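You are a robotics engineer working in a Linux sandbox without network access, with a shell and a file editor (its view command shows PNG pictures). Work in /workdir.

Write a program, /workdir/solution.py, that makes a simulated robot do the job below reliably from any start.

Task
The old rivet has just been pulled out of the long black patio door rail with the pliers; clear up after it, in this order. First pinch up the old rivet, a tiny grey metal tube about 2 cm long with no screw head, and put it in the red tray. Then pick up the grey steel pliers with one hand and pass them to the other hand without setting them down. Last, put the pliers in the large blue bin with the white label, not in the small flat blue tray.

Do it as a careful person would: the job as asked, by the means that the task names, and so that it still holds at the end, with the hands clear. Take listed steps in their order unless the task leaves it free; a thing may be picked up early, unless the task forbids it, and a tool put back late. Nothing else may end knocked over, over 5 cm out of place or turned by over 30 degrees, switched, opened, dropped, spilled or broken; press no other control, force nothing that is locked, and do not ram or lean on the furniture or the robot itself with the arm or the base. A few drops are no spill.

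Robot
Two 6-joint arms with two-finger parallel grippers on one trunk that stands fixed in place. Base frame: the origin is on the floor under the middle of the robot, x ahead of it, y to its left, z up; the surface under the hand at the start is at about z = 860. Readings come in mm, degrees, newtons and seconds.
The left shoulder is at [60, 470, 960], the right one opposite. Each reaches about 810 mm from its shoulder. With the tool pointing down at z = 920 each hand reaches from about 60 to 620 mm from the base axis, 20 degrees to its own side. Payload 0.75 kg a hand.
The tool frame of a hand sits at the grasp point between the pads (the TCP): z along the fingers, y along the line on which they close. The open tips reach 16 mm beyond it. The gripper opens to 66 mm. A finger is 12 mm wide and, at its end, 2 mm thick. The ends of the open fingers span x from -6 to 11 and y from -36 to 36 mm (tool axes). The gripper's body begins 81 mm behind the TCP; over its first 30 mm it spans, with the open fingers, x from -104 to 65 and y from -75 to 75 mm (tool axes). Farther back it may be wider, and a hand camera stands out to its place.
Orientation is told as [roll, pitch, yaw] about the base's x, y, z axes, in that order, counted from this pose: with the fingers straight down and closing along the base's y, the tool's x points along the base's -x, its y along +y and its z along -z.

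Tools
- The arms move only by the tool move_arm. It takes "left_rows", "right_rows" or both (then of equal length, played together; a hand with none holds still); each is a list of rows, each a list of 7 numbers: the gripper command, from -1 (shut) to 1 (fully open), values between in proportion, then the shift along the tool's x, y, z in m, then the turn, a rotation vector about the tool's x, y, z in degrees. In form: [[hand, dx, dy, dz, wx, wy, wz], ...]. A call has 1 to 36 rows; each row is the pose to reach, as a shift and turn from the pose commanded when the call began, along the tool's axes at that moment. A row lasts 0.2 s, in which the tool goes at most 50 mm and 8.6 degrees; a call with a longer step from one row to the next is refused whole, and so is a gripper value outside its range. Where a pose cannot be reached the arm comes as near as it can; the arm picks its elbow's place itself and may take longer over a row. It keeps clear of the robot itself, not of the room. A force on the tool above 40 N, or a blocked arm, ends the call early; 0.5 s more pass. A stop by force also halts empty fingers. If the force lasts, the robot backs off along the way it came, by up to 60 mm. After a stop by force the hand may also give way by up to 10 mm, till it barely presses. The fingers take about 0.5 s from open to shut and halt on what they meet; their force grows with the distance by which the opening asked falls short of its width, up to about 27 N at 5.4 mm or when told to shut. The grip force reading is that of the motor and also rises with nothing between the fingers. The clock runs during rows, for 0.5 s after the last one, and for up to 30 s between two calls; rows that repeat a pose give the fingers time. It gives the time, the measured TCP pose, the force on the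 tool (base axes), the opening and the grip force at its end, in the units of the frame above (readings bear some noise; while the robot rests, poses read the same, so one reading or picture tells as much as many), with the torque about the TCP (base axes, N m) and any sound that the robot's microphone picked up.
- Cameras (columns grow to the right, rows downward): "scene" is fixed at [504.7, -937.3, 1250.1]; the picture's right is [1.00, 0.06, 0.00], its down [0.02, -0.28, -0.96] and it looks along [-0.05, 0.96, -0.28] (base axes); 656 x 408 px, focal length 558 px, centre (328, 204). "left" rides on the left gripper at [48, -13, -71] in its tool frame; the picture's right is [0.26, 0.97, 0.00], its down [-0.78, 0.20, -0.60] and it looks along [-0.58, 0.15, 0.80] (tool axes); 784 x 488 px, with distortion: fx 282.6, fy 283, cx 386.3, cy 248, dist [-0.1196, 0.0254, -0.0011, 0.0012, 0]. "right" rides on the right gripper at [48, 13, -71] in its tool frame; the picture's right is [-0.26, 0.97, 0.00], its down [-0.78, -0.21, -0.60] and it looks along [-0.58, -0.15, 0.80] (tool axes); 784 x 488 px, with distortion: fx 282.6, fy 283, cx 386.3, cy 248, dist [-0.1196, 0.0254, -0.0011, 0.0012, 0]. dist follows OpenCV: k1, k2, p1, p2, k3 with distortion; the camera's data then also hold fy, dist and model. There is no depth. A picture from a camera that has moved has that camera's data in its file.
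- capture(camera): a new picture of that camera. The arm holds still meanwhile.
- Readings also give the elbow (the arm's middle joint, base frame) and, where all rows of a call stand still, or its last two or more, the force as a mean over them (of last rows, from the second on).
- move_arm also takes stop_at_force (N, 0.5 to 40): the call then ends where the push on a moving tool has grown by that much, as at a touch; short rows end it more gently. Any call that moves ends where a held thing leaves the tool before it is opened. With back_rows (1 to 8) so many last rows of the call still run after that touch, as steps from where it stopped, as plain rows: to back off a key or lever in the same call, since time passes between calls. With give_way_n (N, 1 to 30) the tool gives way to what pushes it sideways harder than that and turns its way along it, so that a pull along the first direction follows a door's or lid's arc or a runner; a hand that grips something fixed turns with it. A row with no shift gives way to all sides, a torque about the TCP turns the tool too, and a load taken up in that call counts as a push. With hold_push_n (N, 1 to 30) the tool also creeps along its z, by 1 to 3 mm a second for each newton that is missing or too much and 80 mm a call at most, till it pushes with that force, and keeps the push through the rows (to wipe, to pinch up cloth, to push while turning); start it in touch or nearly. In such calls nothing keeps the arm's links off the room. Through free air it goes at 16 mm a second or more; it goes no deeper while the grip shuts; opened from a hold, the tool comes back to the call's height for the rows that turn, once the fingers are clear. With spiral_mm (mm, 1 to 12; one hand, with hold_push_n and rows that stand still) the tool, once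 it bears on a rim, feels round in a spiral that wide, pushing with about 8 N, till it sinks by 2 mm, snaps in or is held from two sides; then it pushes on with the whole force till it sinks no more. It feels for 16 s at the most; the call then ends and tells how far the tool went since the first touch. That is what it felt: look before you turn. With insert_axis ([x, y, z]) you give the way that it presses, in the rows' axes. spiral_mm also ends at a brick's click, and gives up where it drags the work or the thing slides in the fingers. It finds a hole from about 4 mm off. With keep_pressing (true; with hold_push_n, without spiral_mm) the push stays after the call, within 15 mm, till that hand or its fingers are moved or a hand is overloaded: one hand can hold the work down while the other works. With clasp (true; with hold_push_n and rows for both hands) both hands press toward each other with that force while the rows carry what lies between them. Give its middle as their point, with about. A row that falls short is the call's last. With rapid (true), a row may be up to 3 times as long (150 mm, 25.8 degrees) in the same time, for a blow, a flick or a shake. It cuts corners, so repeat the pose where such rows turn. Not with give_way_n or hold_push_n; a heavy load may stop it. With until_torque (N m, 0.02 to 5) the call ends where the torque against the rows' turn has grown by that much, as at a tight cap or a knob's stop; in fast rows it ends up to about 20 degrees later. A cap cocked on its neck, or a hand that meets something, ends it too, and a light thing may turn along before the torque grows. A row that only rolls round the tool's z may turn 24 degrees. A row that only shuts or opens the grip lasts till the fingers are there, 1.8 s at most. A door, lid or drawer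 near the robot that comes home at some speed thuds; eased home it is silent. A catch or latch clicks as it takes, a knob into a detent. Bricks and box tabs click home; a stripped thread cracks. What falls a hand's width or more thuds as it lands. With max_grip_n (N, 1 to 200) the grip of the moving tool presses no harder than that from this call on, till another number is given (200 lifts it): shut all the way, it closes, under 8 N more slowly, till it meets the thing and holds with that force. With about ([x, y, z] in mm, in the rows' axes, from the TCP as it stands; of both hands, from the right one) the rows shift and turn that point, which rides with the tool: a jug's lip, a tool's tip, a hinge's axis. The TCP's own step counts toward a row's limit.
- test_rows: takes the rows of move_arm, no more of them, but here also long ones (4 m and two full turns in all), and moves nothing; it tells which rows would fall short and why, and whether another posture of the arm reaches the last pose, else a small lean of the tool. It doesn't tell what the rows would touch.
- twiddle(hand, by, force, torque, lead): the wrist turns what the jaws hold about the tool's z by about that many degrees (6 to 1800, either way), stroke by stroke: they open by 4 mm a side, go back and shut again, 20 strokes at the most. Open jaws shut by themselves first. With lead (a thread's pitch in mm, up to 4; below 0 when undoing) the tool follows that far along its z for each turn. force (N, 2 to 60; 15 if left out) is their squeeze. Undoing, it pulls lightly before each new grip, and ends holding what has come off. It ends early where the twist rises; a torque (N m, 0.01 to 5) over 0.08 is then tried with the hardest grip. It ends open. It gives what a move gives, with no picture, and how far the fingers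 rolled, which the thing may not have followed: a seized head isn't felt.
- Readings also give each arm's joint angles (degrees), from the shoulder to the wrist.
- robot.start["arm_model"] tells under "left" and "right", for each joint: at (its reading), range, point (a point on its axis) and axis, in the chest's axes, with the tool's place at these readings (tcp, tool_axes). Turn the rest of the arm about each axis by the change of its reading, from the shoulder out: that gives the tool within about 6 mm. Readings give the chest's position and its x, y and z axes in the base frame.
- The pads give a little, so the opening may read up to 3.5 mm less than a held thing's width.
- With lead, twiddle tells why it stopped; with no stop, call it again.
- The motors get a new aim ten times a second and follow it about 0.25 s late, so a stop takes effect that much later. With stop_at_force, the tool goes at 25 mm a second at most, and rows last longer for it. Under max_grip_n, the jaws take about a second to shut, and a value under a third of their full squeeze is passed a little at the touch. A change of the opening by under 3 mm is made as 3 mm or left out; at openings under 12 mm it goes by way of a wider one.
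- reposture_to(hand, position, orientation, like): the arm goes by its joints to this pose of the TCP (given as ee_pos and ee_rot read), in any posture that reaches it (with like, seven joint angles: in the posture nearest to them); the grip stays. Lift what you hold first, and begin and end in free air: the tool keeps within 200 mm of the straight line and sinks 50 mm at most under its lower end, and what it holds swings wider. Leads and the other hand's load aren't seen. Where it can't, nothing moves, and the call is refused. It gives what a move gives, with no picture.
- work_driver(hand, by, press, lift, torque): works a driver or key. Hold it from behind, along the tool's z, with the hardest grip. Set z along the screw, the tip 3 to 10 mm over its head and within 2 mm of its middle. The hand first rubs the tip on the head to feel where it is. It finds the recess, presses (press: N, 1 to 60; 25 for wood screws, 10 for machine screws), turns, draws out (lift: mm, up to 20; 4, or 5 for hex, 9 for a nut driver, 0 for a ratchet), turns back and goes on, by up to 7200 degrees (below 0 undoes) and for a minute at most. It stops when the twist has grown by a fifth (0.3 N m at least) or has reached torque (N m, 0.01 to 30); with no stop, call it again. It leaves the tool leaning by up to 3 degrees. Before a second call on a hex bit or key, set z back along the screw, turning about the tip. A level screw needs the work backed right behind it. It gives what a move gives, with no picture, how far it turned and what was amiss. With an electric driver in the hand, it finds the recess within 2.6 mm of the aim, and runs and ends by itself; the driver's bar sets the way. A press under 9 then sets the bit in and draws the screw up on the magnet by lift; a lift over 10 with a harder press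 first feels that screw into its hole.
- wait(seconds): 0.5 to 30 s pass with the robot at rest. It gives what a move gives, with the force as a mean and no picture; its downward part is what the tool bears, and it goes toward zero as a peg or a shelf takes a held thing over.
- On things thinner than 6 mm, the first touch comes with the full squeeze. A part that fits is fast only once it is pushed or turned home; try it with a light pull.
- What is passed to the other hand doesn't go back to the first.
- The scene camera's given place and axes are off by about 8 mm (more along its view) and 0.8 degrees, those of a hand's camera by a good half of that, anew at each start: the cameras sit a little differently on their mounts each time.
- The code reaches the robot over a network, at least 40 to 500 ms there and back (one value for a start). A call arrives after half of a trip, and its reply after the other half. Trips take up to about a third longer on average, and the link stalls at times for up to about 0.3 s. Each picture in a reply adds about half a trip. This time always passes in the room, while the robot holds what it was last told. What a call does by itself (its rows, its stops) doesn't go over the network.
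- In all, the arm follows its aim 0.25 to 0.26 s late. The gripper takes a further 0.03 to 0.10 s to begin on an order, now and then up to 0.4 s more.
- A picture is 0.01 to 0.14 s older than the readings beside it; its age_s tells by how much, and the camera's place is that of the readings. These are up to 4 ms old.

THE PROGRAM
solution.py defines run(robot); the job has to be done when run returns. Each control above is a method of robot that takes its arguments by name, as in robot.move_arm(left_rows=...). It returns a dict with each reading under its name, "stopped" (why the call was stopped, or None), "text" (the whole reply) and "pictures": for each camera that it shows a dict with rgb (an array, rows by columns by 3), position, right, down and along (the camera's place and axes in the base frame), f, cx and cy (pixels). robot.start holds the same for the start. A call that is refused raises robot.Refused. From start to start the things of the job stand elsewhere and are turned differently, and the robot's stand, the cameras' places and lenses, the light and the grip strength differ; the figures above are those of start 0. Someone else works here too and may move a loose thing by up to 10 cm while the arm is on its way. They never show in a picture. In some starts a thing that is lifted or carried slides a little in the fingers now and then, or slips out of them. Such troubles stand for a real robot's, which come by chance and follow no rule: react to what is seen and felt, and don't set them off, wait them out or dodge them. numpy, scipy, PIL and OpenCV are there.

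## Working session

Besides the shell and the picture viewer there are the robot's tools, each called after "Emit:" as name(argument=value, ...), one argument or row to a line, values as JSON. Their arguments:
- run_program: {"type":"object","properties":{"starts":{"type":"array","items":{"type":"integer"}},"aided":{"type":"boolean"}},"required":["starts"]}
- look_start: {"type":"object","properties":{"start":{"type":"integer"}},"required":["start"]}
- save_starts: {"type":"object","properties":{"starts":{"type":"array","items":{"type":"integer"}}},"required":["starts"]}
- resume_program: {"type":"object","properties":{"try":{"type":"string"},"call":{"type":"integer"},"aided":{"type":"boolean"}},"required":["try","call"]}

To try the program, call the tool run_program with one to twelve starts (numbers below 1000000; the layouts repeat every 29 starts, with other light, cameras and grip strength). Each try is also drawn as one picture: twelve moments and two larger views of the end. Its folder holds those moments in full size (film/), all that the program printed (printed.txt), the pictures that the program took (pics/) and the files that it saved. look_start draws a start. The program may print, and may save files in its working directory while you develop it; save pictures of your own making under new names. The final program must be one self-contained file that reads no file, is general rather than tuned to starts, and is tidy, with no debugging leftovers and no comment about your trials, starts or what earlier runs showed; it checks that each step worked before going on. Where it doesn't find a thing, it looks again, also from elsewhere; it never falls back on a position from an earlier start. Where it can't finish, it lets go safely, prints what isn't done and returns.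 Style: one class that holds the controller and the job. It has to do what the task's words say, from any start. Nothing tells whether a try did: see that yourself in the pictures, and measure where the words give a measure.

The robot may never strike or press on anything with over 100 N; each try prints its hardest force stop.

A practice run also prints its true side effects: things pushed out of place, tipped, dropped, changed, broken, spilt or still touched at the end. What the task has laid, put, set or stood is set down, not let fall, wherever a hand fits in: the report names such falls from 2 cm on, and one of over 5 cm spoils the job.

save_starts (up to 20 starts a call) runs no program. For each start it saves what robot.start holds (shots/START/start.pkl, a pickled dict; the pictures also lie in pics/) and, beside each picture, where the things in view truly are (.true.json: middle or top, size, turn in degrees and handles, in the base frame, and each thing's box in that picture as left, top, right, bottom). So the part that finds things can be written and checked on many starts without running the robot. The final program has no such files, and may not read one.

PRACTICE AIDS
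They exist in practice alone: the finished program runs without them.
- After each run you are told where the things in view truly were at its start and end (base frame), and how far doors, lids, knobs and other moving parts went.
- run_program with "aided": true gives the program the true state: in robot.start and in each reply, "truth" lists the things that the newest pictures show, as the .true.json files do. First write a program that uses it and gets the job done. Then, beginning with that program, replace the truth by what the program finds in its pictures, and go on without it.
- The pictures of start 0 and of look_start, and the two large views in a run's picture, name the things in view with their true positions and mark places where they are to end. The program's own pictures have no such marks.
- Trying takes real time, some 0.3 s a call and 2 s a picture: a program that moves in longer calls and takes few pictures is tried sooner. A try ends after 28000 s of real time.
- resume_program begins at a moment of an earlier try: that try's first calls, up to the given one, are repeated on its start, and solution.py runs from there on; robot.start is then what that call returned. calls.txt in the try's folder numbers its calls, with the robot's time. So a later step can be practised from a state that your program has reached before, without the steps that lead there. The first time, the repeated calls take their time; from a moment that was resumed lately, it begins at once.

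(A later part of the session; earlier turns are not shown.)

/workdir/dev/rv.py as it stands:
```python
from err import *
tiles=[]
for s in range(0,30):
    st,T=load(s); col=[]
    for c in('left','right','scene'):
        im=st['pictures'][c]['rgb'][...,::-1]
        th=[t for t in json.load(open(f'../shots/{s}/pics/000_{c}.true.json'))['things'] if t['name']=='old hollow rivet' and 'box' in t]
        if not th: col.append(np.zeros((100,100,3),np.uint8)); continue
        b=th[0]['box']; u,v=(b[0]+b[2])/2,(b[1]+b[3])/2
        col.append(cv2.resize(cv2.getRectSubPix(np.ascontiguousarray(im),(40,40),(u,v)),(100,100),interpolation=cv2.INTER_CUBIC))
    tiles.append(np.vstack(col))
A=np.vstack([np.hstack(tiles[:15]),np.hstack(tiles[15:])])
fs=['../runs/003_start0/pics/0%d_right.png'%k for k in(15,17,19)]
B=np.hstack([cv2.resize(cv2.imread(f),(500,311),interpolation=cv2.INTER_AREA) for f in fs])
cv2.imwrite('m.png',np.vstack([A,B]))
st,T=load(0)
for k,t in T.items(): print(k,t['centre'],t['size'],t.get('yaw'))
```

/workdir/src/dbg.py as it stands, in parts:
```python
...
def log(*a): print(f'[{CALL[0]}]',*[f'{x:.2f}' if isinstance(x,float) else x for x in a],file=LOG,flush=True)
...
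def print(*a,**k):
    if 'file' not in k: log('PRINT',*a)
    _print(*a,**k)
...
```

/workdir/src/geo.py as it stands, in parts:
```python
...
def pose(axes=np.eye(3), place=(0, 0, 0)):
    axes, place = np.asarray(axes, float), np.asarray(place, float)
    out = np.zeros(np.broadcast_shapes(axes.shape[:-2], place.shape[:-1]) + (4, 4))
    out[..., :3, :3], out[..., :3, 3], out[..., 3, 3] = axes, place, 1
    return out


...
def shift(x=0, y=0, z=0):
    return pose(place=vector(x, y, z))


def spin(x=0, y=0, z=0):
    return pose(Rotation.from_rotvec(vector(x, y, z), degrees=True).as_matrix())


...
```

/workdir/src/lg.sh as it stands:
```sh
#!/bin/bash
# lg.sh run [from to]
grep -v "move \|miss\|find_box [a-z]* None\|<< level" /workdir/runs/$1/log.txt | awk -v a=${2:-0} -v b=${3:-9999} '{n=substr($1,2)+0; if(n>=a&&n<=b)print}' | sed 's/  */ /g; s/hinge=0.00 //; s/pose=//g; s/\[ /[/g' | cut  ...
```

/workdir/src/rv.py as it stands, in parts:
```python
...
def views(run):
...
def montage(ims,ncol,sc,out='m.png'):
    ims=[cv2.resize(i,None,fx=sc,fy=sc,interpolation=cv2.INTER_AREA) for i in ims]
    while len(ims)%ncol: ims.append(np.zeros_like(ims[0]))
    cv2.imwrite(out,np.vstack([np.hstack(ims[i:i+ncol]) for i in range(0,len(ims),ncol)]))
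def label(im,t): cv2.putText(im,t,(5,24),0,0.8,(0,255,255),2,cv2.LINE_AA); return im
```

```bash
cd /workdir/src; W=190 ./lg.sh 012_start10 | grep -n "" | sed -n 1,170p | cut -d: -f2-
```

```text
[0] find_box bin {<[521.7 -27.9 854.3] [1.2 -0.8 87.5]> shown=0.61 fit=0.89 score=0.60}
[0] find_box tray {<[470.9 -325. 858.7] [0.1 -0.2 14.9]> shown=0.42 fit=0.99 score=0.42}
[0] find_pliers None
[0] find_rivets [{<[376.6 -75.9 862.5] [0. 0. -175.9]> length=19.43 width=3.04 crowd=0.00 score=0.61}]
[0] find_box tray {<[461.2 -354.8 865.4] [-3.1 0. 10.3]> shown=0.87 fit=0.94 score=0.81}
[0] find_box bin {<[535.4 -53. 853.9] [-0.3 0.8 84.2]> shown=0.53 fit=0.98 score=0.31}
[0] find_pliers {<[701.2 -351.4 851.1] [-1.8 0.3 -101.9]> hinge=14.17 shown=1.00 fit=0.93 score=0.36}
[0] find_rivets [{<[382.4 -92.8 862.5] [0. 0. 177.8]> length=21.81 width=3.33 crowd=0.00 score=0.63}]
[0] >> persist 16
[0] >> locate_rivet
[3] find_box tray {<[453.1 -334.5 865.5] [-1.1 -1.4 9.4]> shown=0.47 fit=1.00 score=0.53}
[3] find_box bin {<[527.3 -45.7 859.5] [-0.5 -0. 83.6]> shown=0.65 fit=0.85 score=0.56}
[3] find_rivets [{<[376.4 -80.3 862.5] [0. 0. 178.1]> length=22.37 width=3.89 crowd=0.00 score=0.63}]
[3] << locate_rivet <[376.4 -80.3 860. ] [0. 0. 178.1]>
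[3] << rivet_grasp {tool=<[6.8 -3.4 18.7] [168. -15. -180.]> cost=1.75}
[3] << rivet_drop {tool=<[431.4 -296.3 881.4] [180. 45. 115.9]> cost=35057.94}
[3] << rivet_grasp {tool=<[-2.7 0. 16.4] [180. 0. -0.]> cost=0.08}
[3] << rivet_drop {tool=<[451.3 -331.2 880.8] [-180. 0. -160.4]> cost=0.00}
[3] >> pinch_rivet right <[376.4 -80.3 860. ] [0. 0. 178.1]>
[3] << rivet_grasp {tool=<[-2.7 0. 16.4] [180. 0. -0.]> cost=0.08}
[7] find_rivets [{<[374.1 -79.2 862.5] [0. 0. 179.]> length=23.08 width=4.60 crowd=0.00 score=0.59}]
[9] find_rivets [{<[373.4 -78.5 862.5] [0. 0. -2.2]> length=23.45 width=5.30 crowd=0.00 score=0.57}]
[13] << touch None
[14] << seize 3.40 True
[14] << pinch_rivet None
[14] >> bring right tray (130, 60)
[14] << rivet_drop {tool=<[451.3 -331.2 880.8] [-180. 0. -160.4]> cost=0.00}
[17] find_box tray {<[446.7 -332.5 858.7] [-0.2 1.7 11.3]> shown=0.73 fit=0.99 score=0.68}
[17] find_box bin {<[535. -118.1 857. ] [-0.2 0.4 86.2]> shown=0.66 fit=0.87 score=0.58}
[17] << rivet_drop {tool=<[453.5 -330.2 880.1] [-180. 0. -160.4]> cost=0.00}
[19] find_box tray {<[450.9 -329.9 858.7] [0.1 -0.1 12.2]> shown=0.47 fit=1.00 score=0.49}
[19] find_box bin {<[531.1 -116.3 858. ] [0. 0.2 87.1]> shown=0.43 fit=0.83 score=0.46}
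[19] << rivet_drop {tool=<[453.4 -329.2 880.1] [-180. 0. -160.3]> cost=0.00}
[21] << bring None
[22] >> locate_rivet
[25] find_box tray {<[451.9 -332. 859.3] [-0.5 -0.1 11. ]> shown=0.92 fit=1.00 score=0.88}
[25] find_box bin {<[536.3 -117.3 857.9] [-0.1 -0. 86. ]> shown=0.54 fit=0.99 score=0.35}
[25] speck_in_tray True
[25] << locate_rivet <[451.5 -330.5 859.1] [-0. -0. 11.]>
[25] << persist True
[25] >> persist 3
[25] >> locate_box bin left
[28] find_box bin {<[535.3 -117.6 856.7] [0.1 0.7 88.5]> shown=0.90 fit=0.95 score=0.81}
[28] find_box tray {<[461.6 -334.2 857. ] [0.2 0.2 12.7]> shown=0.57 fit=0.79 score=0.45}
[28] << locate_box None
[28] << persist True
[28] >> persist 30
[28] >> locate_pliers
[31] find_pliers {<[667.9 -322.3 859.5] [-0.8 0.4 -103.2]> hinge=11.47 shown=0.96 fit=0.96 score=0.55}
[31] << locate_pliers {<[667.9 -322.3 859.5] [-0.8 0.4 -103.2]> hinge=11.47 shown=0.96 fit=0.96 score=0.55}
[31] >> grasp_pliers {<[667.9 -322.3 859.5] [-0.8 0.4 -103.2]> hinge=11.47 shown=0.96 fit=0.96 score=0.55}
[31] << pliers_grasp {final=False x=-135.00 side=-1.00 tool=<[-11. -8.7 13.8] [-148. -40. 0.]> held=<[106.5 -23.8 102.4] [175.7 -39.8 6.8]> opening=24.00 cost=44681.47}
[31] << pliers_grasp {final=True x=-76.00 side=-1.00 tool=<[6.7 -4.5 15.6] [164. -15. 180.]> held=<[-71.9 8.3 -6.4] [-176.3 14.5 -165.5]> opening=24.00 cost=2.11}
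[31] << stowing 65.80 {held=<[33.7 -0. 7.4] [180. 0. -0.]> tool=<[509.4 -134.1 876.3] [-180. -0. -144.5]> fall=6.00 cost=0.76}
[31] << stowing 66.00 {held=<[27.8 -0. -10.8] [180. 36. 0.]> tool=<[507.3 -90.3 908. ] [-160.5 39.5 152.9]> fall=38.92 cost=114.37}
[34] find_pliers {<[664.8 -324.7 855.2] [-0.1 1.6 -102.2]> hinge=10.57 shown=1.00 fit=0.96 score=0.62}
[36] find_pliers {<[665.4 -324.4 855.5] [0. 1.4 -101.7]> hinge=10.46 shown=0.80 fit=0.91 score=0.46}
[39] << touch None
[41] << seize 6.50 True
[41] << grasp_pliers None
[41] >> pass_pliers right
[41] << stowing 66.00 {held=<[27.8 -0. -10.8] [180. 36. 0.]> tool=<[507.3 -90.3 908. ] [-160.5 39.5 152.9]> fall=38.92 cost=114.37}
[41] << meeting <[450.3 17. 1139.3] [21.9 -52.4 -127.6]>
[47] find_pliers None
[49] find_pliers None
[51] find_pliers None
[51] >> put_down right
[60] << touch None
[61] << put_down None
[61] << pass_pliers None
[61] >> locate_pliers
[64] find_box tray {<[460.2 -306.9 860. ] [-0. 0. 100.4]> shown=0.41 fit=0.73 score=0.29}
[64] find_pliers {<[570.2 -273.1 862.2] [-0.5 -0.6 125.7]> hinge=0.15 shown=0.97 fit=0.85 score=0.52}
[64] << locate_pliers {<[570.2 -273.1 862.2] [-0.5 -0.6 125.7]> hinge=0.15 shown=0.97 fit=0.85 score=0.52}
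[64] >> grasp_pliers {<[570.2 -273.1 862.2] [-0.5 -0.6 125.7]> hinge=0.15 shown=0.97 fit=0.85 score=0.52}
[64] << pliers_grasp {final=False x=10.00 side=0.00 tool=<[12.6 0. 10. ] [180. -40. 180.]> held=<[10.9 0. 22.2] [180. 40. 180.]> opening=54.00 cost=60884.73}
[64] << pliers_grasp {final=True x=-76.00 side=1.00 tool=<[2.7 0. 12.4] [180. 0. 180.]> held=<[-75.3 -8.3 12.4] [-180. 0. 171.6]> opening=24.00 cost=0.17}
[64] << stowing 66.00 {held=<[33.7 -0. 7.4] [180. 0. -0.]> tool=<[509.4 -134.1 876.3] [-180. -0. -144.5]> fall=6.00 cost=0.75}
[64] << stowing 66.00 {held=<[27.8 -0. -10.8] [180. 36. 0.]> tool=<[507.3 -90.3 908. ] [-160.5 39.5 152.9]> fall=38.92 cost=114.37}
[67] find_pliers {<[569. -270.6 862.1] [-0.7 -0.1 126. ]> hinge=-0.15 shown=1.00 fit=0.88 score=0.51}
[69] find_pliers {<[569.1 -270.8 862.1] [-0.6 -0.2 126.7]> hinge=0.09 shown=0.88 fit=0.79 score=0.38}
[73] << touch None
[74] << seize 6.20 True
[74] << grasp_pliers None
[74] >> pass_pliers right
[74] << stowing 66.00 {held=<[27.8 -0. -10.8] [180. 36. 0.]> tool=<[507.3 -90.3 908. ] [-160.5 39.5 152.9]> fall=38.92 cost=114.37}
[74] << meeting <[492.7 3.4 1145.2] [-21.8 -68.4 -81.7]>
[80] find_pliers None
[82] find_pliers None
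[84] find_pliers None
[88] find_pliers None
[90] find_pliers None
[94] << seize 66.00 False
[94] >> put_down right
[105] << touch None
[106] << put_down None
[106] << pass_pliers None
[106] >> locate_pliers
[109] find_box tray {<[460.7 -307.1 860.2] [0.1 -0.1 100.4]> shown=0.41 fit=0.74 score=0.30}
[109] find_pliers {<[600.8 -266.1 862.6] [-0.9 0.3 100.2]> hinge=25.20 shown=0.92 fit=0.97 score=0.37}
[109] << locate_pliers {<[600.8 -266.1 862.6] [-0.9 0.3 100.2]> hinge=25.20 shown=0.92 fit=0.97 score=0.37}
[109] >> grasp_pliers {<[600.8 -266.1 862.6] [-0.9 0.3 100.2]> hinge=25.20 shown=0.92 fit=0.97 score=0.37}
[109] << pliers_grasp {final=False x=10.00 side=0.00 tool=<[12.5 2.3 13. ] [-172. -40. -180.]> held=<[10.9 0. 22.2] [180. 40. 180.]> opening=54.00 cost=70139.10}
[109] << pliers_grasp {final=True x=-76.00 side=1.00 tool=<[2.7 0. 12.4] [180. 0. 180.]> held=<[-75.3 -8.3 12.4] [180. -0. 159.1]> opening=24.00 cost=0.22}
[109] << stowing 66.00 {held=<[33.7 -0. 7.4] [180. 0. -0.]> tool=<[509.4 -134.1 876.3] [-180. -0. -144.5]> fall=6.00 cost=0.76}
[109] << stowing 66.00 {held=<[27.8 -0. -10.8] [180. 36. 0.]> tool=<[507.3 -90.3 908. ] [-160.5 39.5 152.9]> fall=38.92 cost=114.37}
[112] find_pliers {<[600.4 -263.9 861.2] [0. -0.1 101.2]> hinge=25.88 shown=0.99 fit=0.94 score=0.51}
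[114] find_pliers {<[600.3 -263.2 861.4] [-0.2 -0.2 101.7]> hinge=25.97 shown=0.79 fit=0.87 score=0.38}
[117] << touch None
[118] << seize 6.20 True
[118] << grasp_pliers None
[118] >> pass_pliers right
[118] << stowing 66.00 {held=<[27.8 -0. -10.8] [180. 36. 0.]> tool=<[507.3 -90.3 908. ] [-160.5 39.5 152.9]> fall=38.92 cost=114.37}
[118] << meeting <[508.2 1.4 1139.6] [-44.4 -61.4 -56.8]>
[124] find_pliers None
[126] find_pliers None
[128] find_pliers None
[132] find_pliers None
[134] find_pliers None
[137] << seize 66.00 False
[137] >> put_down right
[148] << touch None
[149] << put_down None
[149] << pass_pliers None
[149] >> locate_pliers
[152] find_pliers None
[152] find_pliers None
[154] find_box tray {<[463. -305.4 857.6] [-0.9 -0.4 100.3]> shown=0.37 fit=1.00 score=0.33}
[154] find_pliers None
[154] find_pliers {<[660.7 -266.3 876. ] [-12. 7.5 51.8]> hinge=15.42 shown=0.94 fit=0.69 score=0.38}
[154] << locate_pliers {<[660.7 -266.3 876. ] [-12. 7.5 51.8]> hinge=15.42 shown=0.94 fit=0.69 score=0.38}
[154] >> grasp_pliers {<[660.7 -266.3 876. ] [-12. 7.5 51.8]> hinge=15.42 shown=0.94 fit=0.69 score=0.38}
[154] << pliers_grasp {final=False x=-115.00 side=1.00 tool=<[5.8 8.7 18. ] [148. 35. 0.]> held=<[96.4 22.2 -50.6] [174.4 34.6 -9.9]> opening=24.00 cost=81793.93}
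[154] << pliers_grasp {final=True x=-76.00 side=1.00 tool=<[2.7 0. 12.4] [180. 0. 180.]> held=<[-75.3 -8.3 12.4] [-180. -0. 164.]> opening=24.00 cost=0.02}
[154] << stowing 65.80 {held=<[33.7 -0. 7.4] [180. 0. -0.]> tool=<[509.4 -134.1 876.3] [-180. -0. -144.5]> fall=6.00 cost=0.74}
[154] << stowing 66.00 {held=<[27.8 -0. -10.8] [180. 36. 0.]> tool=<[507.3 -90.3 908. ] [-160.5 39.5 152.9]> fall=38.92 cost=114.37}
[157] find_pliers {<[662.5 -271.5 873.6] [-11.3 7.8 52.9]> hinge=17.11 shown=0.99 fit=0.72 score=0.59}
[159] find_pliers {<[662.9 -271.3 872.9] [-11.3 7.8 52.3]> hinge=14.98 shown=0.85 fit=0.61 score=0.42}
[165] << touch None
[167] << seize 6.50 True
[167] << grasp_pliers None
[167] >> pass_pliers right
[167] << stowing 66.00 {held=<[27.8 -0. -10.8] [180. 36. 0.]> tool=<[507.3 -90.3 908. ] [-160.5 39.5 152.9]> fall=38.92 cost=114.37}
[167] << meeting <[502.3 2. 1142.2] [-37.2 -64.6 -65. ]>
[172] find_pliers None
[174] find_pliers None
[176] find_pliers None
[179] find_pliers None
[181] find_pliers None
[184] << seize 66.00 False
[184] >> put_down right
[193] << touch None
[194] << put_down None
[194] << pass_pliers None
[194] >> locate_pliers
[197] find_box bin {<[531.5 -113.4 857.6] [0.8 0.7 85. ]> shown=0.44 fit=0.94 score=0.33}
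[197] find_pliers None
[197] find_pliers {<[646.3 -255.4 860.7] [-0.7 0.5 90.8]> hinge=24.14 shown=0.93 fit=0.94 score=0.38}
[197] << locate_pliers {<[646.3 -255.4 860.7] [-0.7 0.5 90.8]> hinge=24.14 shown=0.93 fit=0.94 score=0.38}
[197] >> grasp_pliers {<[646.3 -255.4 860.7] [-0.7 0.5 90.8]> hinge=24.14 shown=0.93 fit=0.94 score=0.38}
[197] << pliers_grasp {final=False x=10.00 side=0.00 tool=<[12.5 2.3 13. ] [-172. -40. -180.]> held=<[10.9 0. 22.2] [180. 40. 180.]> opening=54.00 cost=96484.01}
[197] << pliers_grasp {final=True x=-76.00 side=1.00 tool=<[1.3 0. 13. ] [180. 5. 180.]> held=<[-75.3 -8.3 19.6] [-178.3 -4.7 159.5]> opening=24.00 cost=0.70}
[197] << stowing 65.80 {held=<[33.7 -0. 7.4] [180. 0. -0.]> tool=<[506.3 -128.9 879.3] [-180. -0. -148.]> fall=6.00 cost=0.85}
[197] << stowing 66.00 {held=<[27.8 -0. -10.8] [180. 36. 0.]> tool=<[507. -85. 911.] [-160.5 39.5 149.4]> fall=38.92 cost=80.37}
[200] find_pliers {<[645.3 -253.2 859.5] [-0.6 0.3 91.3]> hinge=24.19 shown=0.99 fit=0.94 score=0.60}
[202] find_pliers {<[646. -251.9 859. ] [-0.5 0. 91.9]> hinge=24.40 shown=0.79 fit=0.86 score=0.47}
[204] << touch None
[205] << seize 6.20 True
[205] << grasp_pliers None
[205] >> pass_pliers right
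```

```bash
cd /workdir/src; cat t17.py; cat > t18.py <<'E'
from rv import *
ims=[]
for run,calls in (('012_start10',(47,49,80,88,90,124)),):
    V=views(run)
    for v in V:
        if v['call'] in calls:
            ims.append(label(v['picture']['rgb'][...,::-1].copy(),f"{run[-2:]} {v['call']} {v['hand']}"))
montage(ims,3,0.75)
E
python3 t18.py; for r in 17 8 26; do W=170 ./lg.sh 012_start$r | sed -n '/>> pass_pliers/,$p' | grep -v "find_box\|stowing" ; done
```

```text
from rv import *
import re
ims=[]
for s in (17,4,16,19):
    run=f'010_start{s}'; L=open(f'/workdir/runs/{run}/log.txt').read()
    c0=int(re.findall(r'\[(\d+)\] >> pass_pliers',L)[0])
    V=[v for v in views(run) if v['call']>c0 and v['hand']=='left'][:2]
    for v in V:
        ims.append(label(v['picture']['rgb'][...,::-1].copy(),f"{s} {v['name']}"))
        t=v['truth']['slip-joint pliers']; print(s,v['name'],t)
montage(ims,4,0.55)
[45] >> pass_pliers right
[45] << meeting <[507.5 -48.8 1108.8] [-88.7 -75.8 1.3]>
[51] find_pliers None
[53] find_pliers None
[55] find_pliers None
[55] >> put_down right
[63] << touch None
[64] << put_down None
[64] << pass_pliers None
[64] >> locate_pliers
[67] find_pliers None
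[67] find_pliers {<[615.7 -165.5 869.1] [-4.6 1.3 35.9]> hinge=21.88 shown=1.00 fit=0.88 score=0.33}
[67] << locate_pliers {<[615.7 -165.5 869.1] [-4.6 1.3 35.9]> hinge=21.88 shown=1.00 fit=0.88 score=0.33}
[67] >> grasp_pliers {<[615.7 -165.5 869.1] [-4.6 1.3 35.9]> hinge=21.88 shown=1.00 fit=0.88 score=0.33}
[67] << pliers_grasp {final=True x=-84.00 side=1.00 tool=<[-11. 8.7 13.8] [148. -40. -0.]> held=<[69.1 9.4 71. ] [-165.2 -37.6 -23.5]> opening=24.00 cost=10488.89}
[67] << pliers_grasp {final=True x=-76.00 side=1.00 tool=<[2.7 0. 12.4] [180. 0. 180.]> held=<[-75.3 -8.3 12.4] [180. 0. 160.8]> opening=24.00 cost=0.00}
[70] find_pliers {<[615.1 -166. 865.6] [-4.2 -0.2 35.8]> hinge=22.01 shown=0.97 fit=0.95 score=0.55}
[73] find_pliers {<[615. -167. 865.3] [-4.2 -0.7 35.4]> hinge=21.50 shown=0.82 fit=0.89 score=0.42}
[76] << touch None
[77] << seize 6.30 True
[77] << grasp_pliers None
[77] >> pass_pliers right
[77] << meeting <[512.6 -46.8 1103.8] [-61.9 -68.4 -26.4]>
[82] find_pliers None
[84] find_pliers None
[86] find_pliers None
[89] find_pliers None
[91] find_pliers None
[93] << seize 24.30 True
[94] << pass_pliers None
[94] >> stow_pliers left
[95] >> bring left bin (150, 110, 80)
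[107] << bring None
[109] << stow_pliers None
[109] >> locate_pliers
[112] find_pliers {<[492.9 205.6 865. ] [-0.6 -0.7 152.8]> hinge=0.19 shown=1.00 fit=0.82 score=0.54}
[112] << locate_pliers {<[492.9 205.6 865. ] [-0.6 -0.7 152.8]> hinge=0.19 shown=1.00 fit=0.82 score=0.54}
[112] << persist True
[112] >> persist 4
[112] >> withdraw
[113] << withdraw True
[113] << persist True
[113] PRINT Done: put the rivet in the red tray
[113] PRINT Done: pass the pliers to the other hand
[113] PRINT Done: put the pliers in the blue bin
[113] PRINT Done: take the hands clear
[113] mounts 1.00 [53.1 -13.3 -69.2] 0.95 [49.8 12.6 -68.6] t 288.80
[42] >> pass_pliers right
[42] << meeting <[504.6 -47.4 1140.9] [17.4 38.4 103.4]>
[47] find_pliers None
[49] find_pliers None
[51] find_pliers {<[480.6 -20.3 1088.7] [44.3 73.4 135.2]> hinge=-0.26 shown=1.00 fit=0.57 score=0.15}
[54] find_pliers {<[480.3 -21.9 1086.5] [55.2 77.5 146.9]> hinge=0.13 shown=0.92 fit=0.58 score=0.12}
[56] find_pliers None
[58] << seize 26.50 True
[59] << pass_pliers None
[59] >> stow_pliers left
[60] >> bring left bin (150, 110, 80)
[71] << bring None
[73] << stow_pliers None
[73] >> locate_pliers
[76] find_pliers None
[76] find_pliers {<[561.8 244.6 860.3] [-0.1 -0.4 139.2]> hinge=0.71 shown=1.00 fit=0.60 score=0.40}
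[76] find_pliers {<[559.6 244.7 865. ] [-20.8 0.5 139.9]> hinge=-0.76 shown=1.00 fit=0.72 score=0.35}
[76] << locate_pliers {<[559.6 244.7 865. ] [-20.8 0.5 139.9]> hinge=-0.76 shown=1.00 fit=0.72 score=0.35}
[76] << persist True
[76] >> persist 4
[76] >> withdraw
[77] << withdraw True
[77] << persist True
[77] PRINT Done: put the rivet in the red tray
[77] PRINT Done: pass the pliers to the other hand
[77] PRINT Done: put the pliers in the blue bin
[77] PRINT Done: take the hands clear
[77] mounts 0.88 [49.7 -14.7 -80.6] 0.98 [49.2 18. -70.5] t 203.70
[41] >> pass_pliers right
[41] << meeting <[455.8 -44.9 1139.2] [20.6 -47.8 -108. ]>
[46] find_pliers None
[48] find_pliers None
[50] find_pliers None
[50] >> put_down right
[58] << touch None
[59] << put_down None
[59] << pass_pliers None
[59] >> locate_pliers
[62] find_pliers None
[62] find_pliers {<[560.8 -253.6 862.7] [0.3 0.5 -87.1]> hinge=7.71 shown=1.00 fit=0.96 score=0.49}
[62] << locate_pliers {<[560.8 -253.6 862.7] [0.3 0.5 -87.1]> hinge=7.71 shown=1.00 fit=0.96 score=0.49}
[62] >> grasp_pliers {<[560.8 -253.6 862.7] [0.3 0.5 -87.1]> hinge=7.71 shown=1.00 fit=0.96 score=0.49}
[62] << pliers_grasp {final=False x=-135.00 side=-1.00 tool=<[-6.9 -8.7 17.4] [148. 40. 180.]> held=<[-101.1 23.8 102.4] [177.2 -39.9 -175.7]> opening=24.00 cost=359.37}
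[62] << pliers_grasp {final=True x=-76.00 side=-1.00 tool=<[2.7 0. 12.4] [180. 0. 180.]> held=<[-75.3 8.3 12.4] [180. -0. -167.8]> opening=24.00 cost=0.18}
[65] find_pliers {<[560.6 -256.2 862.2] [0.2 1.1 -87.1]> hinge=7.60 shown=0.96 fit=0.91 score=0.65}
[68] find_pliers {<[560.3 -257.3 862.8] [0.2 0.8 -87.4]> hinge=7.61 shown=0.76 fit=0.82 score=0.49}
[72] << touch None
[73] << seize 6.20 True
[73] << grasp_pliers None
[73] >> pass_pliers right
[73] << meeting <[456. -47.4 1107.3] [50.1 -74.3 -141.1]>
[78] find_pliers None
[80] find_pliers None
[82] find_pliers None
[85] find_pliers None
[87] find_pliers None
[89] << seize 25.00 True
[90] << pass_pliers None
[90] >> stow_pliers left
[91] >> bring left bin (150, 110, 80)
[101] << bring None
[103] << stow_pliers None
[103] >> locate_pliers
[107] find_pliers {<[487.2 65.5 864.6] [0.3 -0.3 132. ]> hinge=-0.01 shown=1.00 fit=0.56 score=0.30}
[107] << locate_pliers {<[487.2 65.5 864.6] [0.3 -0.3 132. ]> hinge=-0.01 shown=1.00 fit=0.56 score=0.30}
[107] << persist True
[107] >> persist 4
[107] >> withdraw
[108] << withdraw True
[108] << persist True
[108] PRINT Done: put the rivet in the red tray
[108] PRINT Done: pass the pliers to the other hand
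[108] PRINT Done: put the pliers in the blue bin
[108] PRINT Done: take the hands clear
[108] mounts 1.00 [48.7 -9.6 -72.8] 0.88 [54.2 12. -75.6] t 267.30
```

View /workdir/src/m.png

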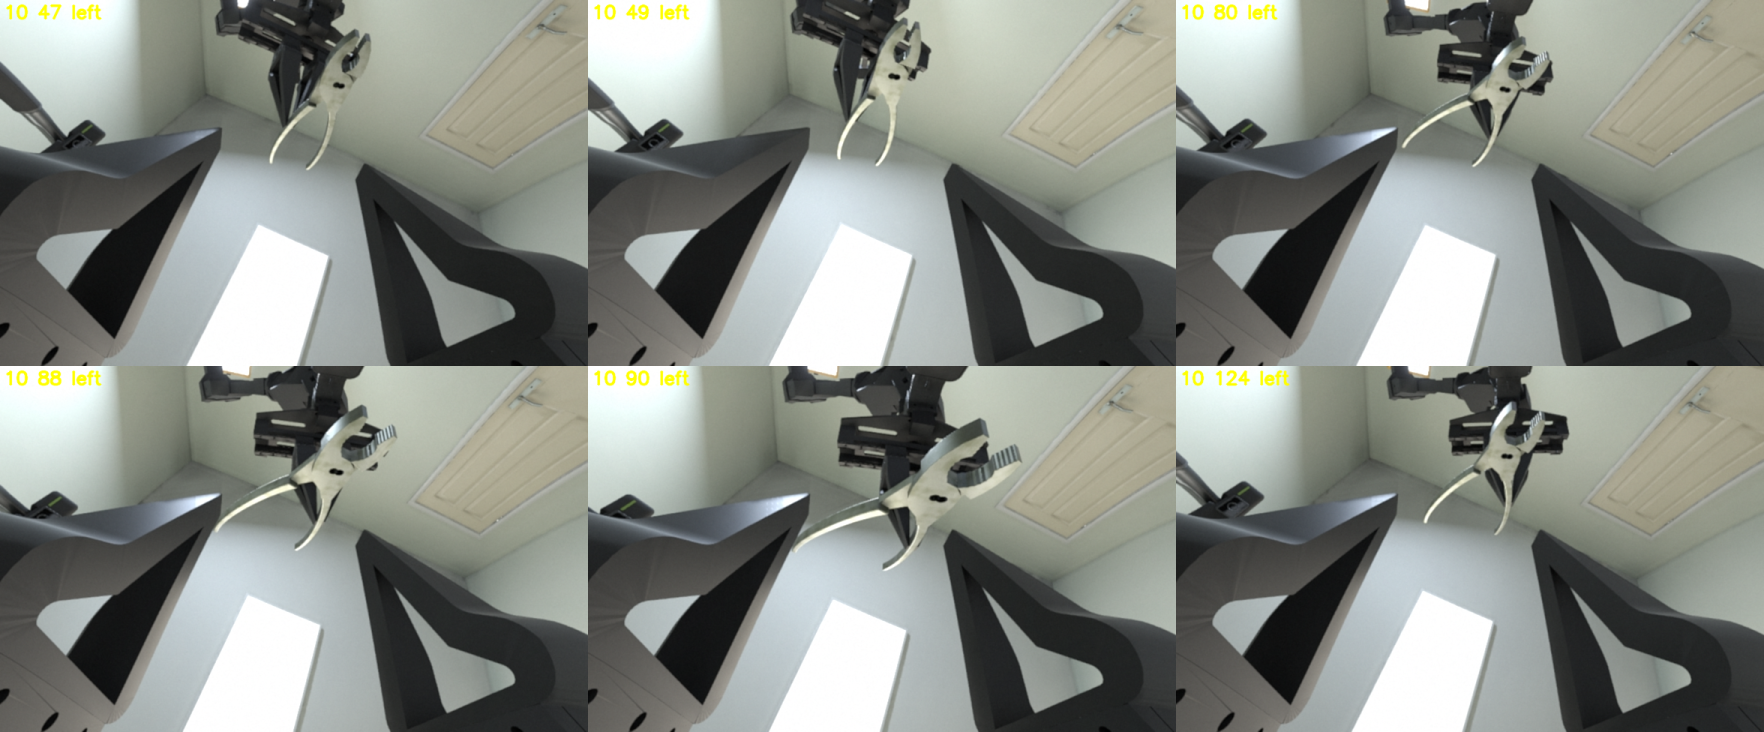

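```bash
cd /workdir/src; awk '{n=substr($1,2)+0; if(n>=88&&n<=95)print}' ../runs/012_start10/log.txt | cut -c1-330; cat > t18.py <<'E'
from rv import *
ims=[]
for run,calls in (('012_start17',(51,82,89,91)),('012_start26',(46,78,85,87)),('012_start8',(47,51,54,56))):
    V=views(run)
    for v in V:
        if v['call'] in calls:
            ims.append(label(v['picture']['rgb'][...,::-1].copy(),f"{run[-2:]} {v['call']} {v['hand']}"))
montage(ims,4,0.6)
E
python3 t18.py
```

```text
[88]    find_pliers None
[89]     move l t 228.40 [490.8, 68.9, 1092.0] [-170.8, -72.6, 66.3] F [-9.1, 4.0, -2.8] w 66.00 6.20 g 0.00  
[89]       miss [-1.2 -0.3 -2.4] q [  24   42   69  110   87 -111]
[90]    find_pliers None
[91]     move l t 230.60 [486.0, 42.6, 1106.0] [-172.6, -72.6, 68.2] F [7.9, -3.6, -0.3] w 66.00 6.20 g 0.00  
[91]       miss [1.2 1.2 2.8] q [  27   43   66  111   84 -110]
[92]     move l t 232.40 [486.1, 42.5, 1105.0] [-173.4, -72.5, 69.1] F [-1.3, 0.1, 0.4] w 66.00 6.20 g 0.00  
[92]       miss [1.4 1.1 1.8] q [  27   43   66  111   84 -110]
[93]     move l t 234.40 [484.8, 42.1, 1104.4] [-173.0, -72.7, 68.6] F [8.7, -3.5, 0.9] w 0.00 6.20 g 23.60  
[94]     move l t 236.50 [483.8, 41.6, 1104.4] [-173.3, -72.6, 68.6] F [7.2, -3.1, 0.0] w 66.00 6.20 g 0.00  
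[94] << seize 66.00 False
[94] >> put_down right
[95]     move l t 239.60 [506.9, 130.8, 1074.7] [-171.6, -72.8, 66.8] F [4.7, -1.5, -0.3] w 66.00 6.20 g 0.00  
[95]       miss [ 1.4 -0.  -1.6] q [  17   42   73  107   95 -112]
```

View /workdir/src/m.png

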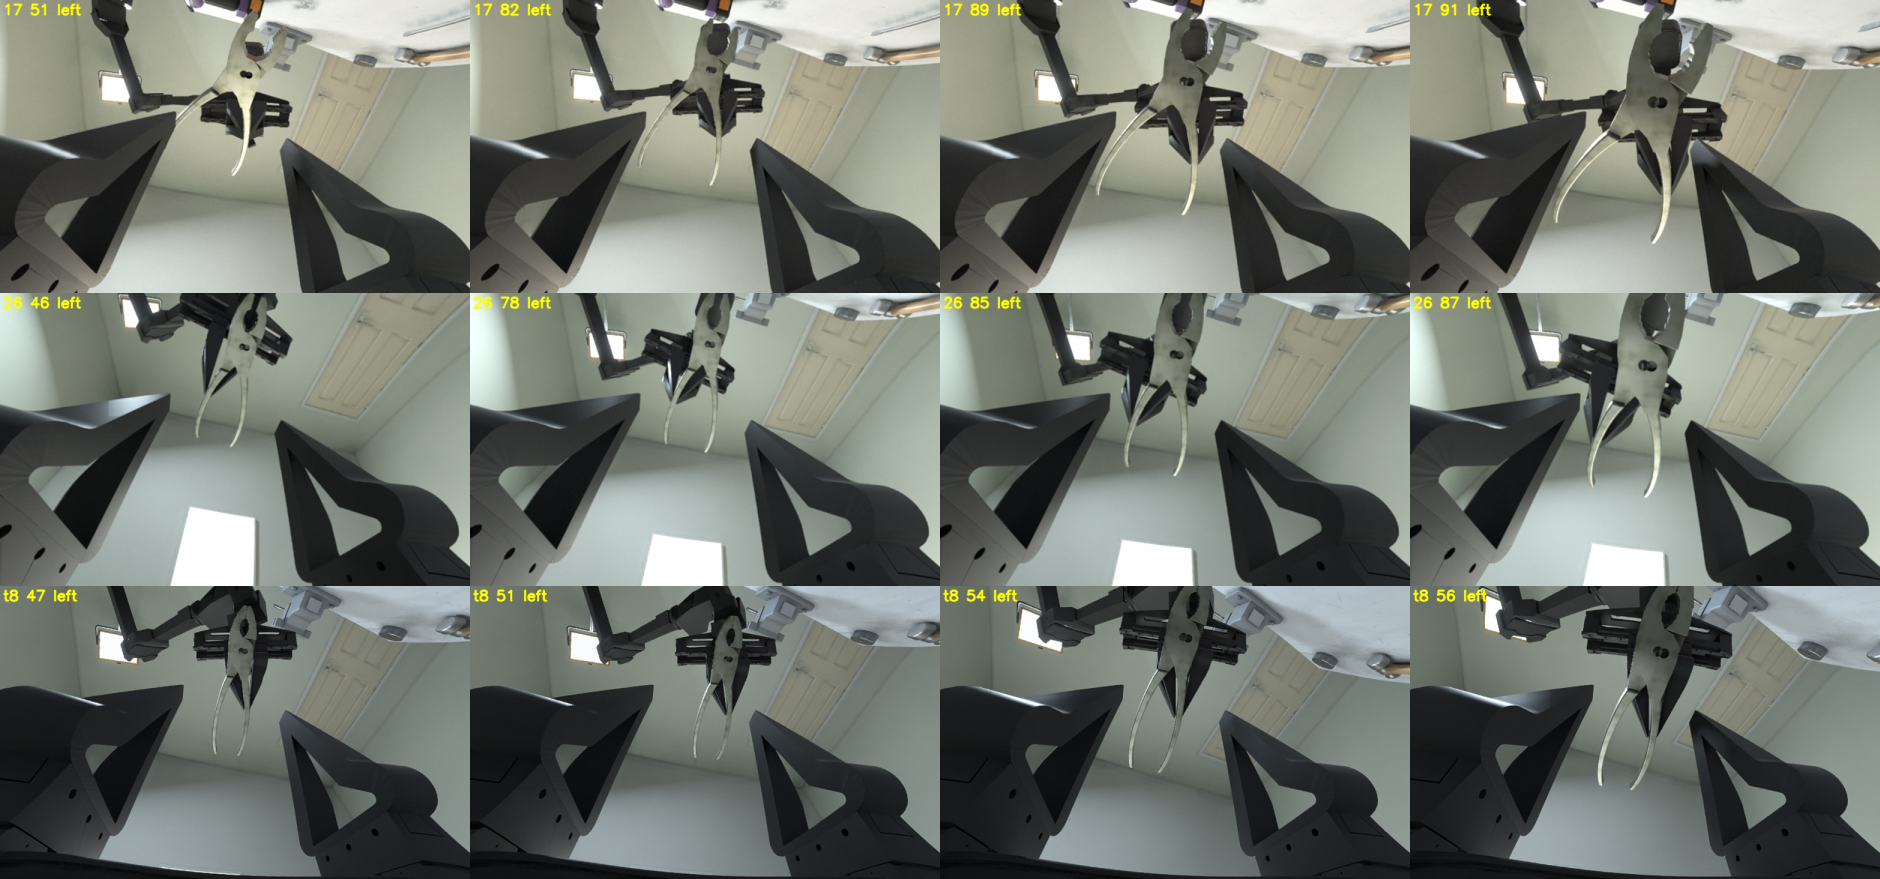

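```bash
cd /workdir/src; cp see.py see_v2.py; cp ctl.py ctl_v2.py; cat > t19.py <<'E'
# collect the taker's views at passes with the guesses the program had
from rv import *
import re
def mat(s):
    v=[float(x) for x in re.findall(r'-?\d+\.?\d*',s)]
    return pose(Rotation.from_euler('xyz',v[3:],degrees=True).as_matrix(),v[:3])
out=[]
for run in sys.argv[1:]:
    L=open(f'/workdir/runs/{run}/log.txt').read().split('\n'); V=views(run)
    for i,l in enumerate(L):
        if '>> pass_pliers' not in l: continue
        c0=int(l[1:l.index(']')]); giver=l.split()[-1]
        g=[x for x in L[:i] if '<< pliers_grasp' in x][-2:][0 if giver=='left' else 1]
        held=mat(re.search(r'held=<(.*?)>',g).group(1)); side=float(re.search(r'side=(\S+)',g).group(1))
        taken=mat(re.search(r'held=<(.*?)>',L[i+1]).group(1))
        end=[x for x in L[i:] if '<< pass_pliers' in x or '>> put_down' in x or 'PRINT' in x][0]; c1=int(end[1:end.index(']')])
        vs=[v for v in V if c0<v['call']<=c1 and v['hand']!=giver]
        if not vs: continue
        P=vs[0]['tool']@shift(z=115)@taken@spin(z=-side*1.5)
        for v in vs: out.append(dict(run=run,v=v,P=P,held=held,side=side,taken=taken,first=v is vs[0],c0=c0))
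pickle.dump(out,open('passes.pkl','wb')); print(len(out))
for o in out:
    if o['first']: print(o['run'],o['c0'],o['side'],o['v']['truth']['slip-joint pliers'])
E
python3 t19.py 012_start17 012_start26 012_start8 012_start10 | cut -c1-330
```

```text
94
012_start17 45 1.0 {'name': 'slip-joint pliers', 'centre': [443.0, -14.0, 1084.0], 'size': [198.0, 40.0, 12.0], 'yaw': 51.0, 'tilt': 118, 'foot_top_z': [994.0, 1174.0]}
012_start17 77 1.0 {'name': 'slip-joint pliers', 'centre': [450.0, -24.0, 1088.0], 'size': [198.0, 40.0, 12.0], 'yaw': 33.0, 'tilt': 101, 'foot_top_z': [988.0, 1188.0]}
012_start26 41 -1.0 {'name': 'slip-joint pliers', 'centre': [462.0, -26.0, 1133.0], 'size': [198.0, 40.0, 12.0], 'yaw': 49.0, 'tilt': 98, 'foot_top_z': [1033.0, 1234.0]}
012_start26 73 -1.0 {'name': 'slip-joint pliers', 'centre': [464.0, -31.0, 1093.0], 'size': [198.0, 40.0, 12.0], 'yaw': 63.0, 'tilt': 100, 'foot_top_z': [993.0, 1193.0]}
012_start8 42 1.0 {'name': 'slip-joint pliers', 'centre': [483.0, -32.0, 1137.0], 'size': [198.0, 40.0, 12.0], 'yaw': 145.0, 'tilt': 98, 'foot_top_z': [1036.0, 1238.0]}
012_start10 41 -1.0 {'name': 'slip-joint pliers', 'centre': [490.0, 7.0, 1134.0], 'size': [198.0, 40.0, 12.0], 'yaw': 46.0, 'tilt': 103, 'foot_top_z': [1035.0, 1233.0]}
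012_start10 74 1.0 {'name': 'slip-joint pliers', 'centre': [471.0, 16.0, 1130.0], 'size': [198.0, 40.0, 12.0], 'yaw': 11.0, 'tilt': 106, 'foot_top_z': [1035.0, 1226.0]}
012_start10 118 1.0 {'name': 'slip-joint pliers', 'centre': [484.0, 10.0, 1136.0], 'size': [198.0, 40.0, 12.0], 'yaw': 31.0, 'tilt': 106, 'foot_top_z': [1037.0, 1234.0]}
012_start10 167 1.0 {'name': 'slip-joint pliers', 'centre': [475.0, 12.0, 1128.0], 'size': [198.0, 40.0, 12.0], 'yaw': 13.0, 'tilt': 101, 'foot_top_z': [1028.0, 1228.0]}
012_start10 205 1.0 {'name': 'slip-joint pliers', 'centre': [482.0, 12.0, 1137.0], 'size': [198.0, 40.0, 12.0], 'yaw': 30.0, 'tilt': 107, 'foot_top_z': [1039.0, 1235.0]}
012_start10 248 -1.0 {'name': 'slip-joint pliers', 'centre': [477.0, 6.0, 1138.0], 'size': [198.0, 40.0, 12.0], 'yaw': 31.0, 'tilt': 106, 'foot_top_z': [1039.0, 1236.0]}
012_start10 288 -1.0 {'name': 'slip-joint pliers', 'centre': [491.0, 3.0, 1141.0], 'size': [198.0, 40.0, 12.0], 'yaw': 69.0, 'tilt': 106, 'foot_top_z': [1044.0, 1238.0]}
012_start10 331 -1.0 {'name': 'slip-joint pliers', 'centre': [491.0, 4.0, 1138.0], 'size': [198.0, 40.0, 12.0], 'yaw': 66.0, 'tilt': 107, 'foot_top_z': [1041.0, 1235.0]}
012_start10 371 1.0 {'name': 'slip-joint pliers', 'centre': [475.0, 17.0, 1131.0], 'size': [198.0, 40.0, 12.0], 'yaw': 17.0, 'tilt': 109, 'foot_top_z': [1036.0, 1227.0]}
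012_start10 411 -1.0 {'name': 'slip-joint pliers', 'centre': [488.0, 6.0, 1134.0], 'size': [198.0, 40.0, 12.0], 'yaw': 50.0, 'tilt': 106, 'foot_top_z': [1036.0, 1232.0]}
012_start10 457 -1.0 {'name': 'slip-joint pliers', 'centre': [493.0, 4.0, 1138.0], 'size': [198.0, 40.0, 12.0], 'yaw': 68.0, 'tilt': 106, 'foot_top_z': [1041.0, 1235.0]}
012_start10 500 -1.0 {'name': 'slip-joint pliers', 'centre': [494.0, 4.0, 1140.0], 'size': [198.0, 40.0, 12.0], 'yaw': 79.0, 'tilt': 108, 'foot_top_z': [1043.0, 1237.0]}
012_start10 542 -1.0 {'name': 'slip-joint pliers', 'centre': [490.0, 4.0, 1142.0], 'size': [198.0, 40.0, 12.0], 'yaw': 78.0, 'tilt': 108, 'foot_top_z': [1045.0, 1239.0]}
012_start10 583 1.0 {'name': 'slip-joint pliers', 'centre': [470.0, 15.0, 1138.0], 'size': [198.0, 40.0, 12.0], 'yaw': 12.0, 'tilt': 107, 'foot_top_z': [1043.0, 1234.0]}
012_start10 625 1.0 {'name': 'slip-joint pliers', 'centre': [482.0, 12.0, 1142.0], 'size': [198.0, 40.0, 12.0], 'yaw': 30.0, 'tilt': 107, 'foot_top_z': [1044.0, 1240.0]}
```

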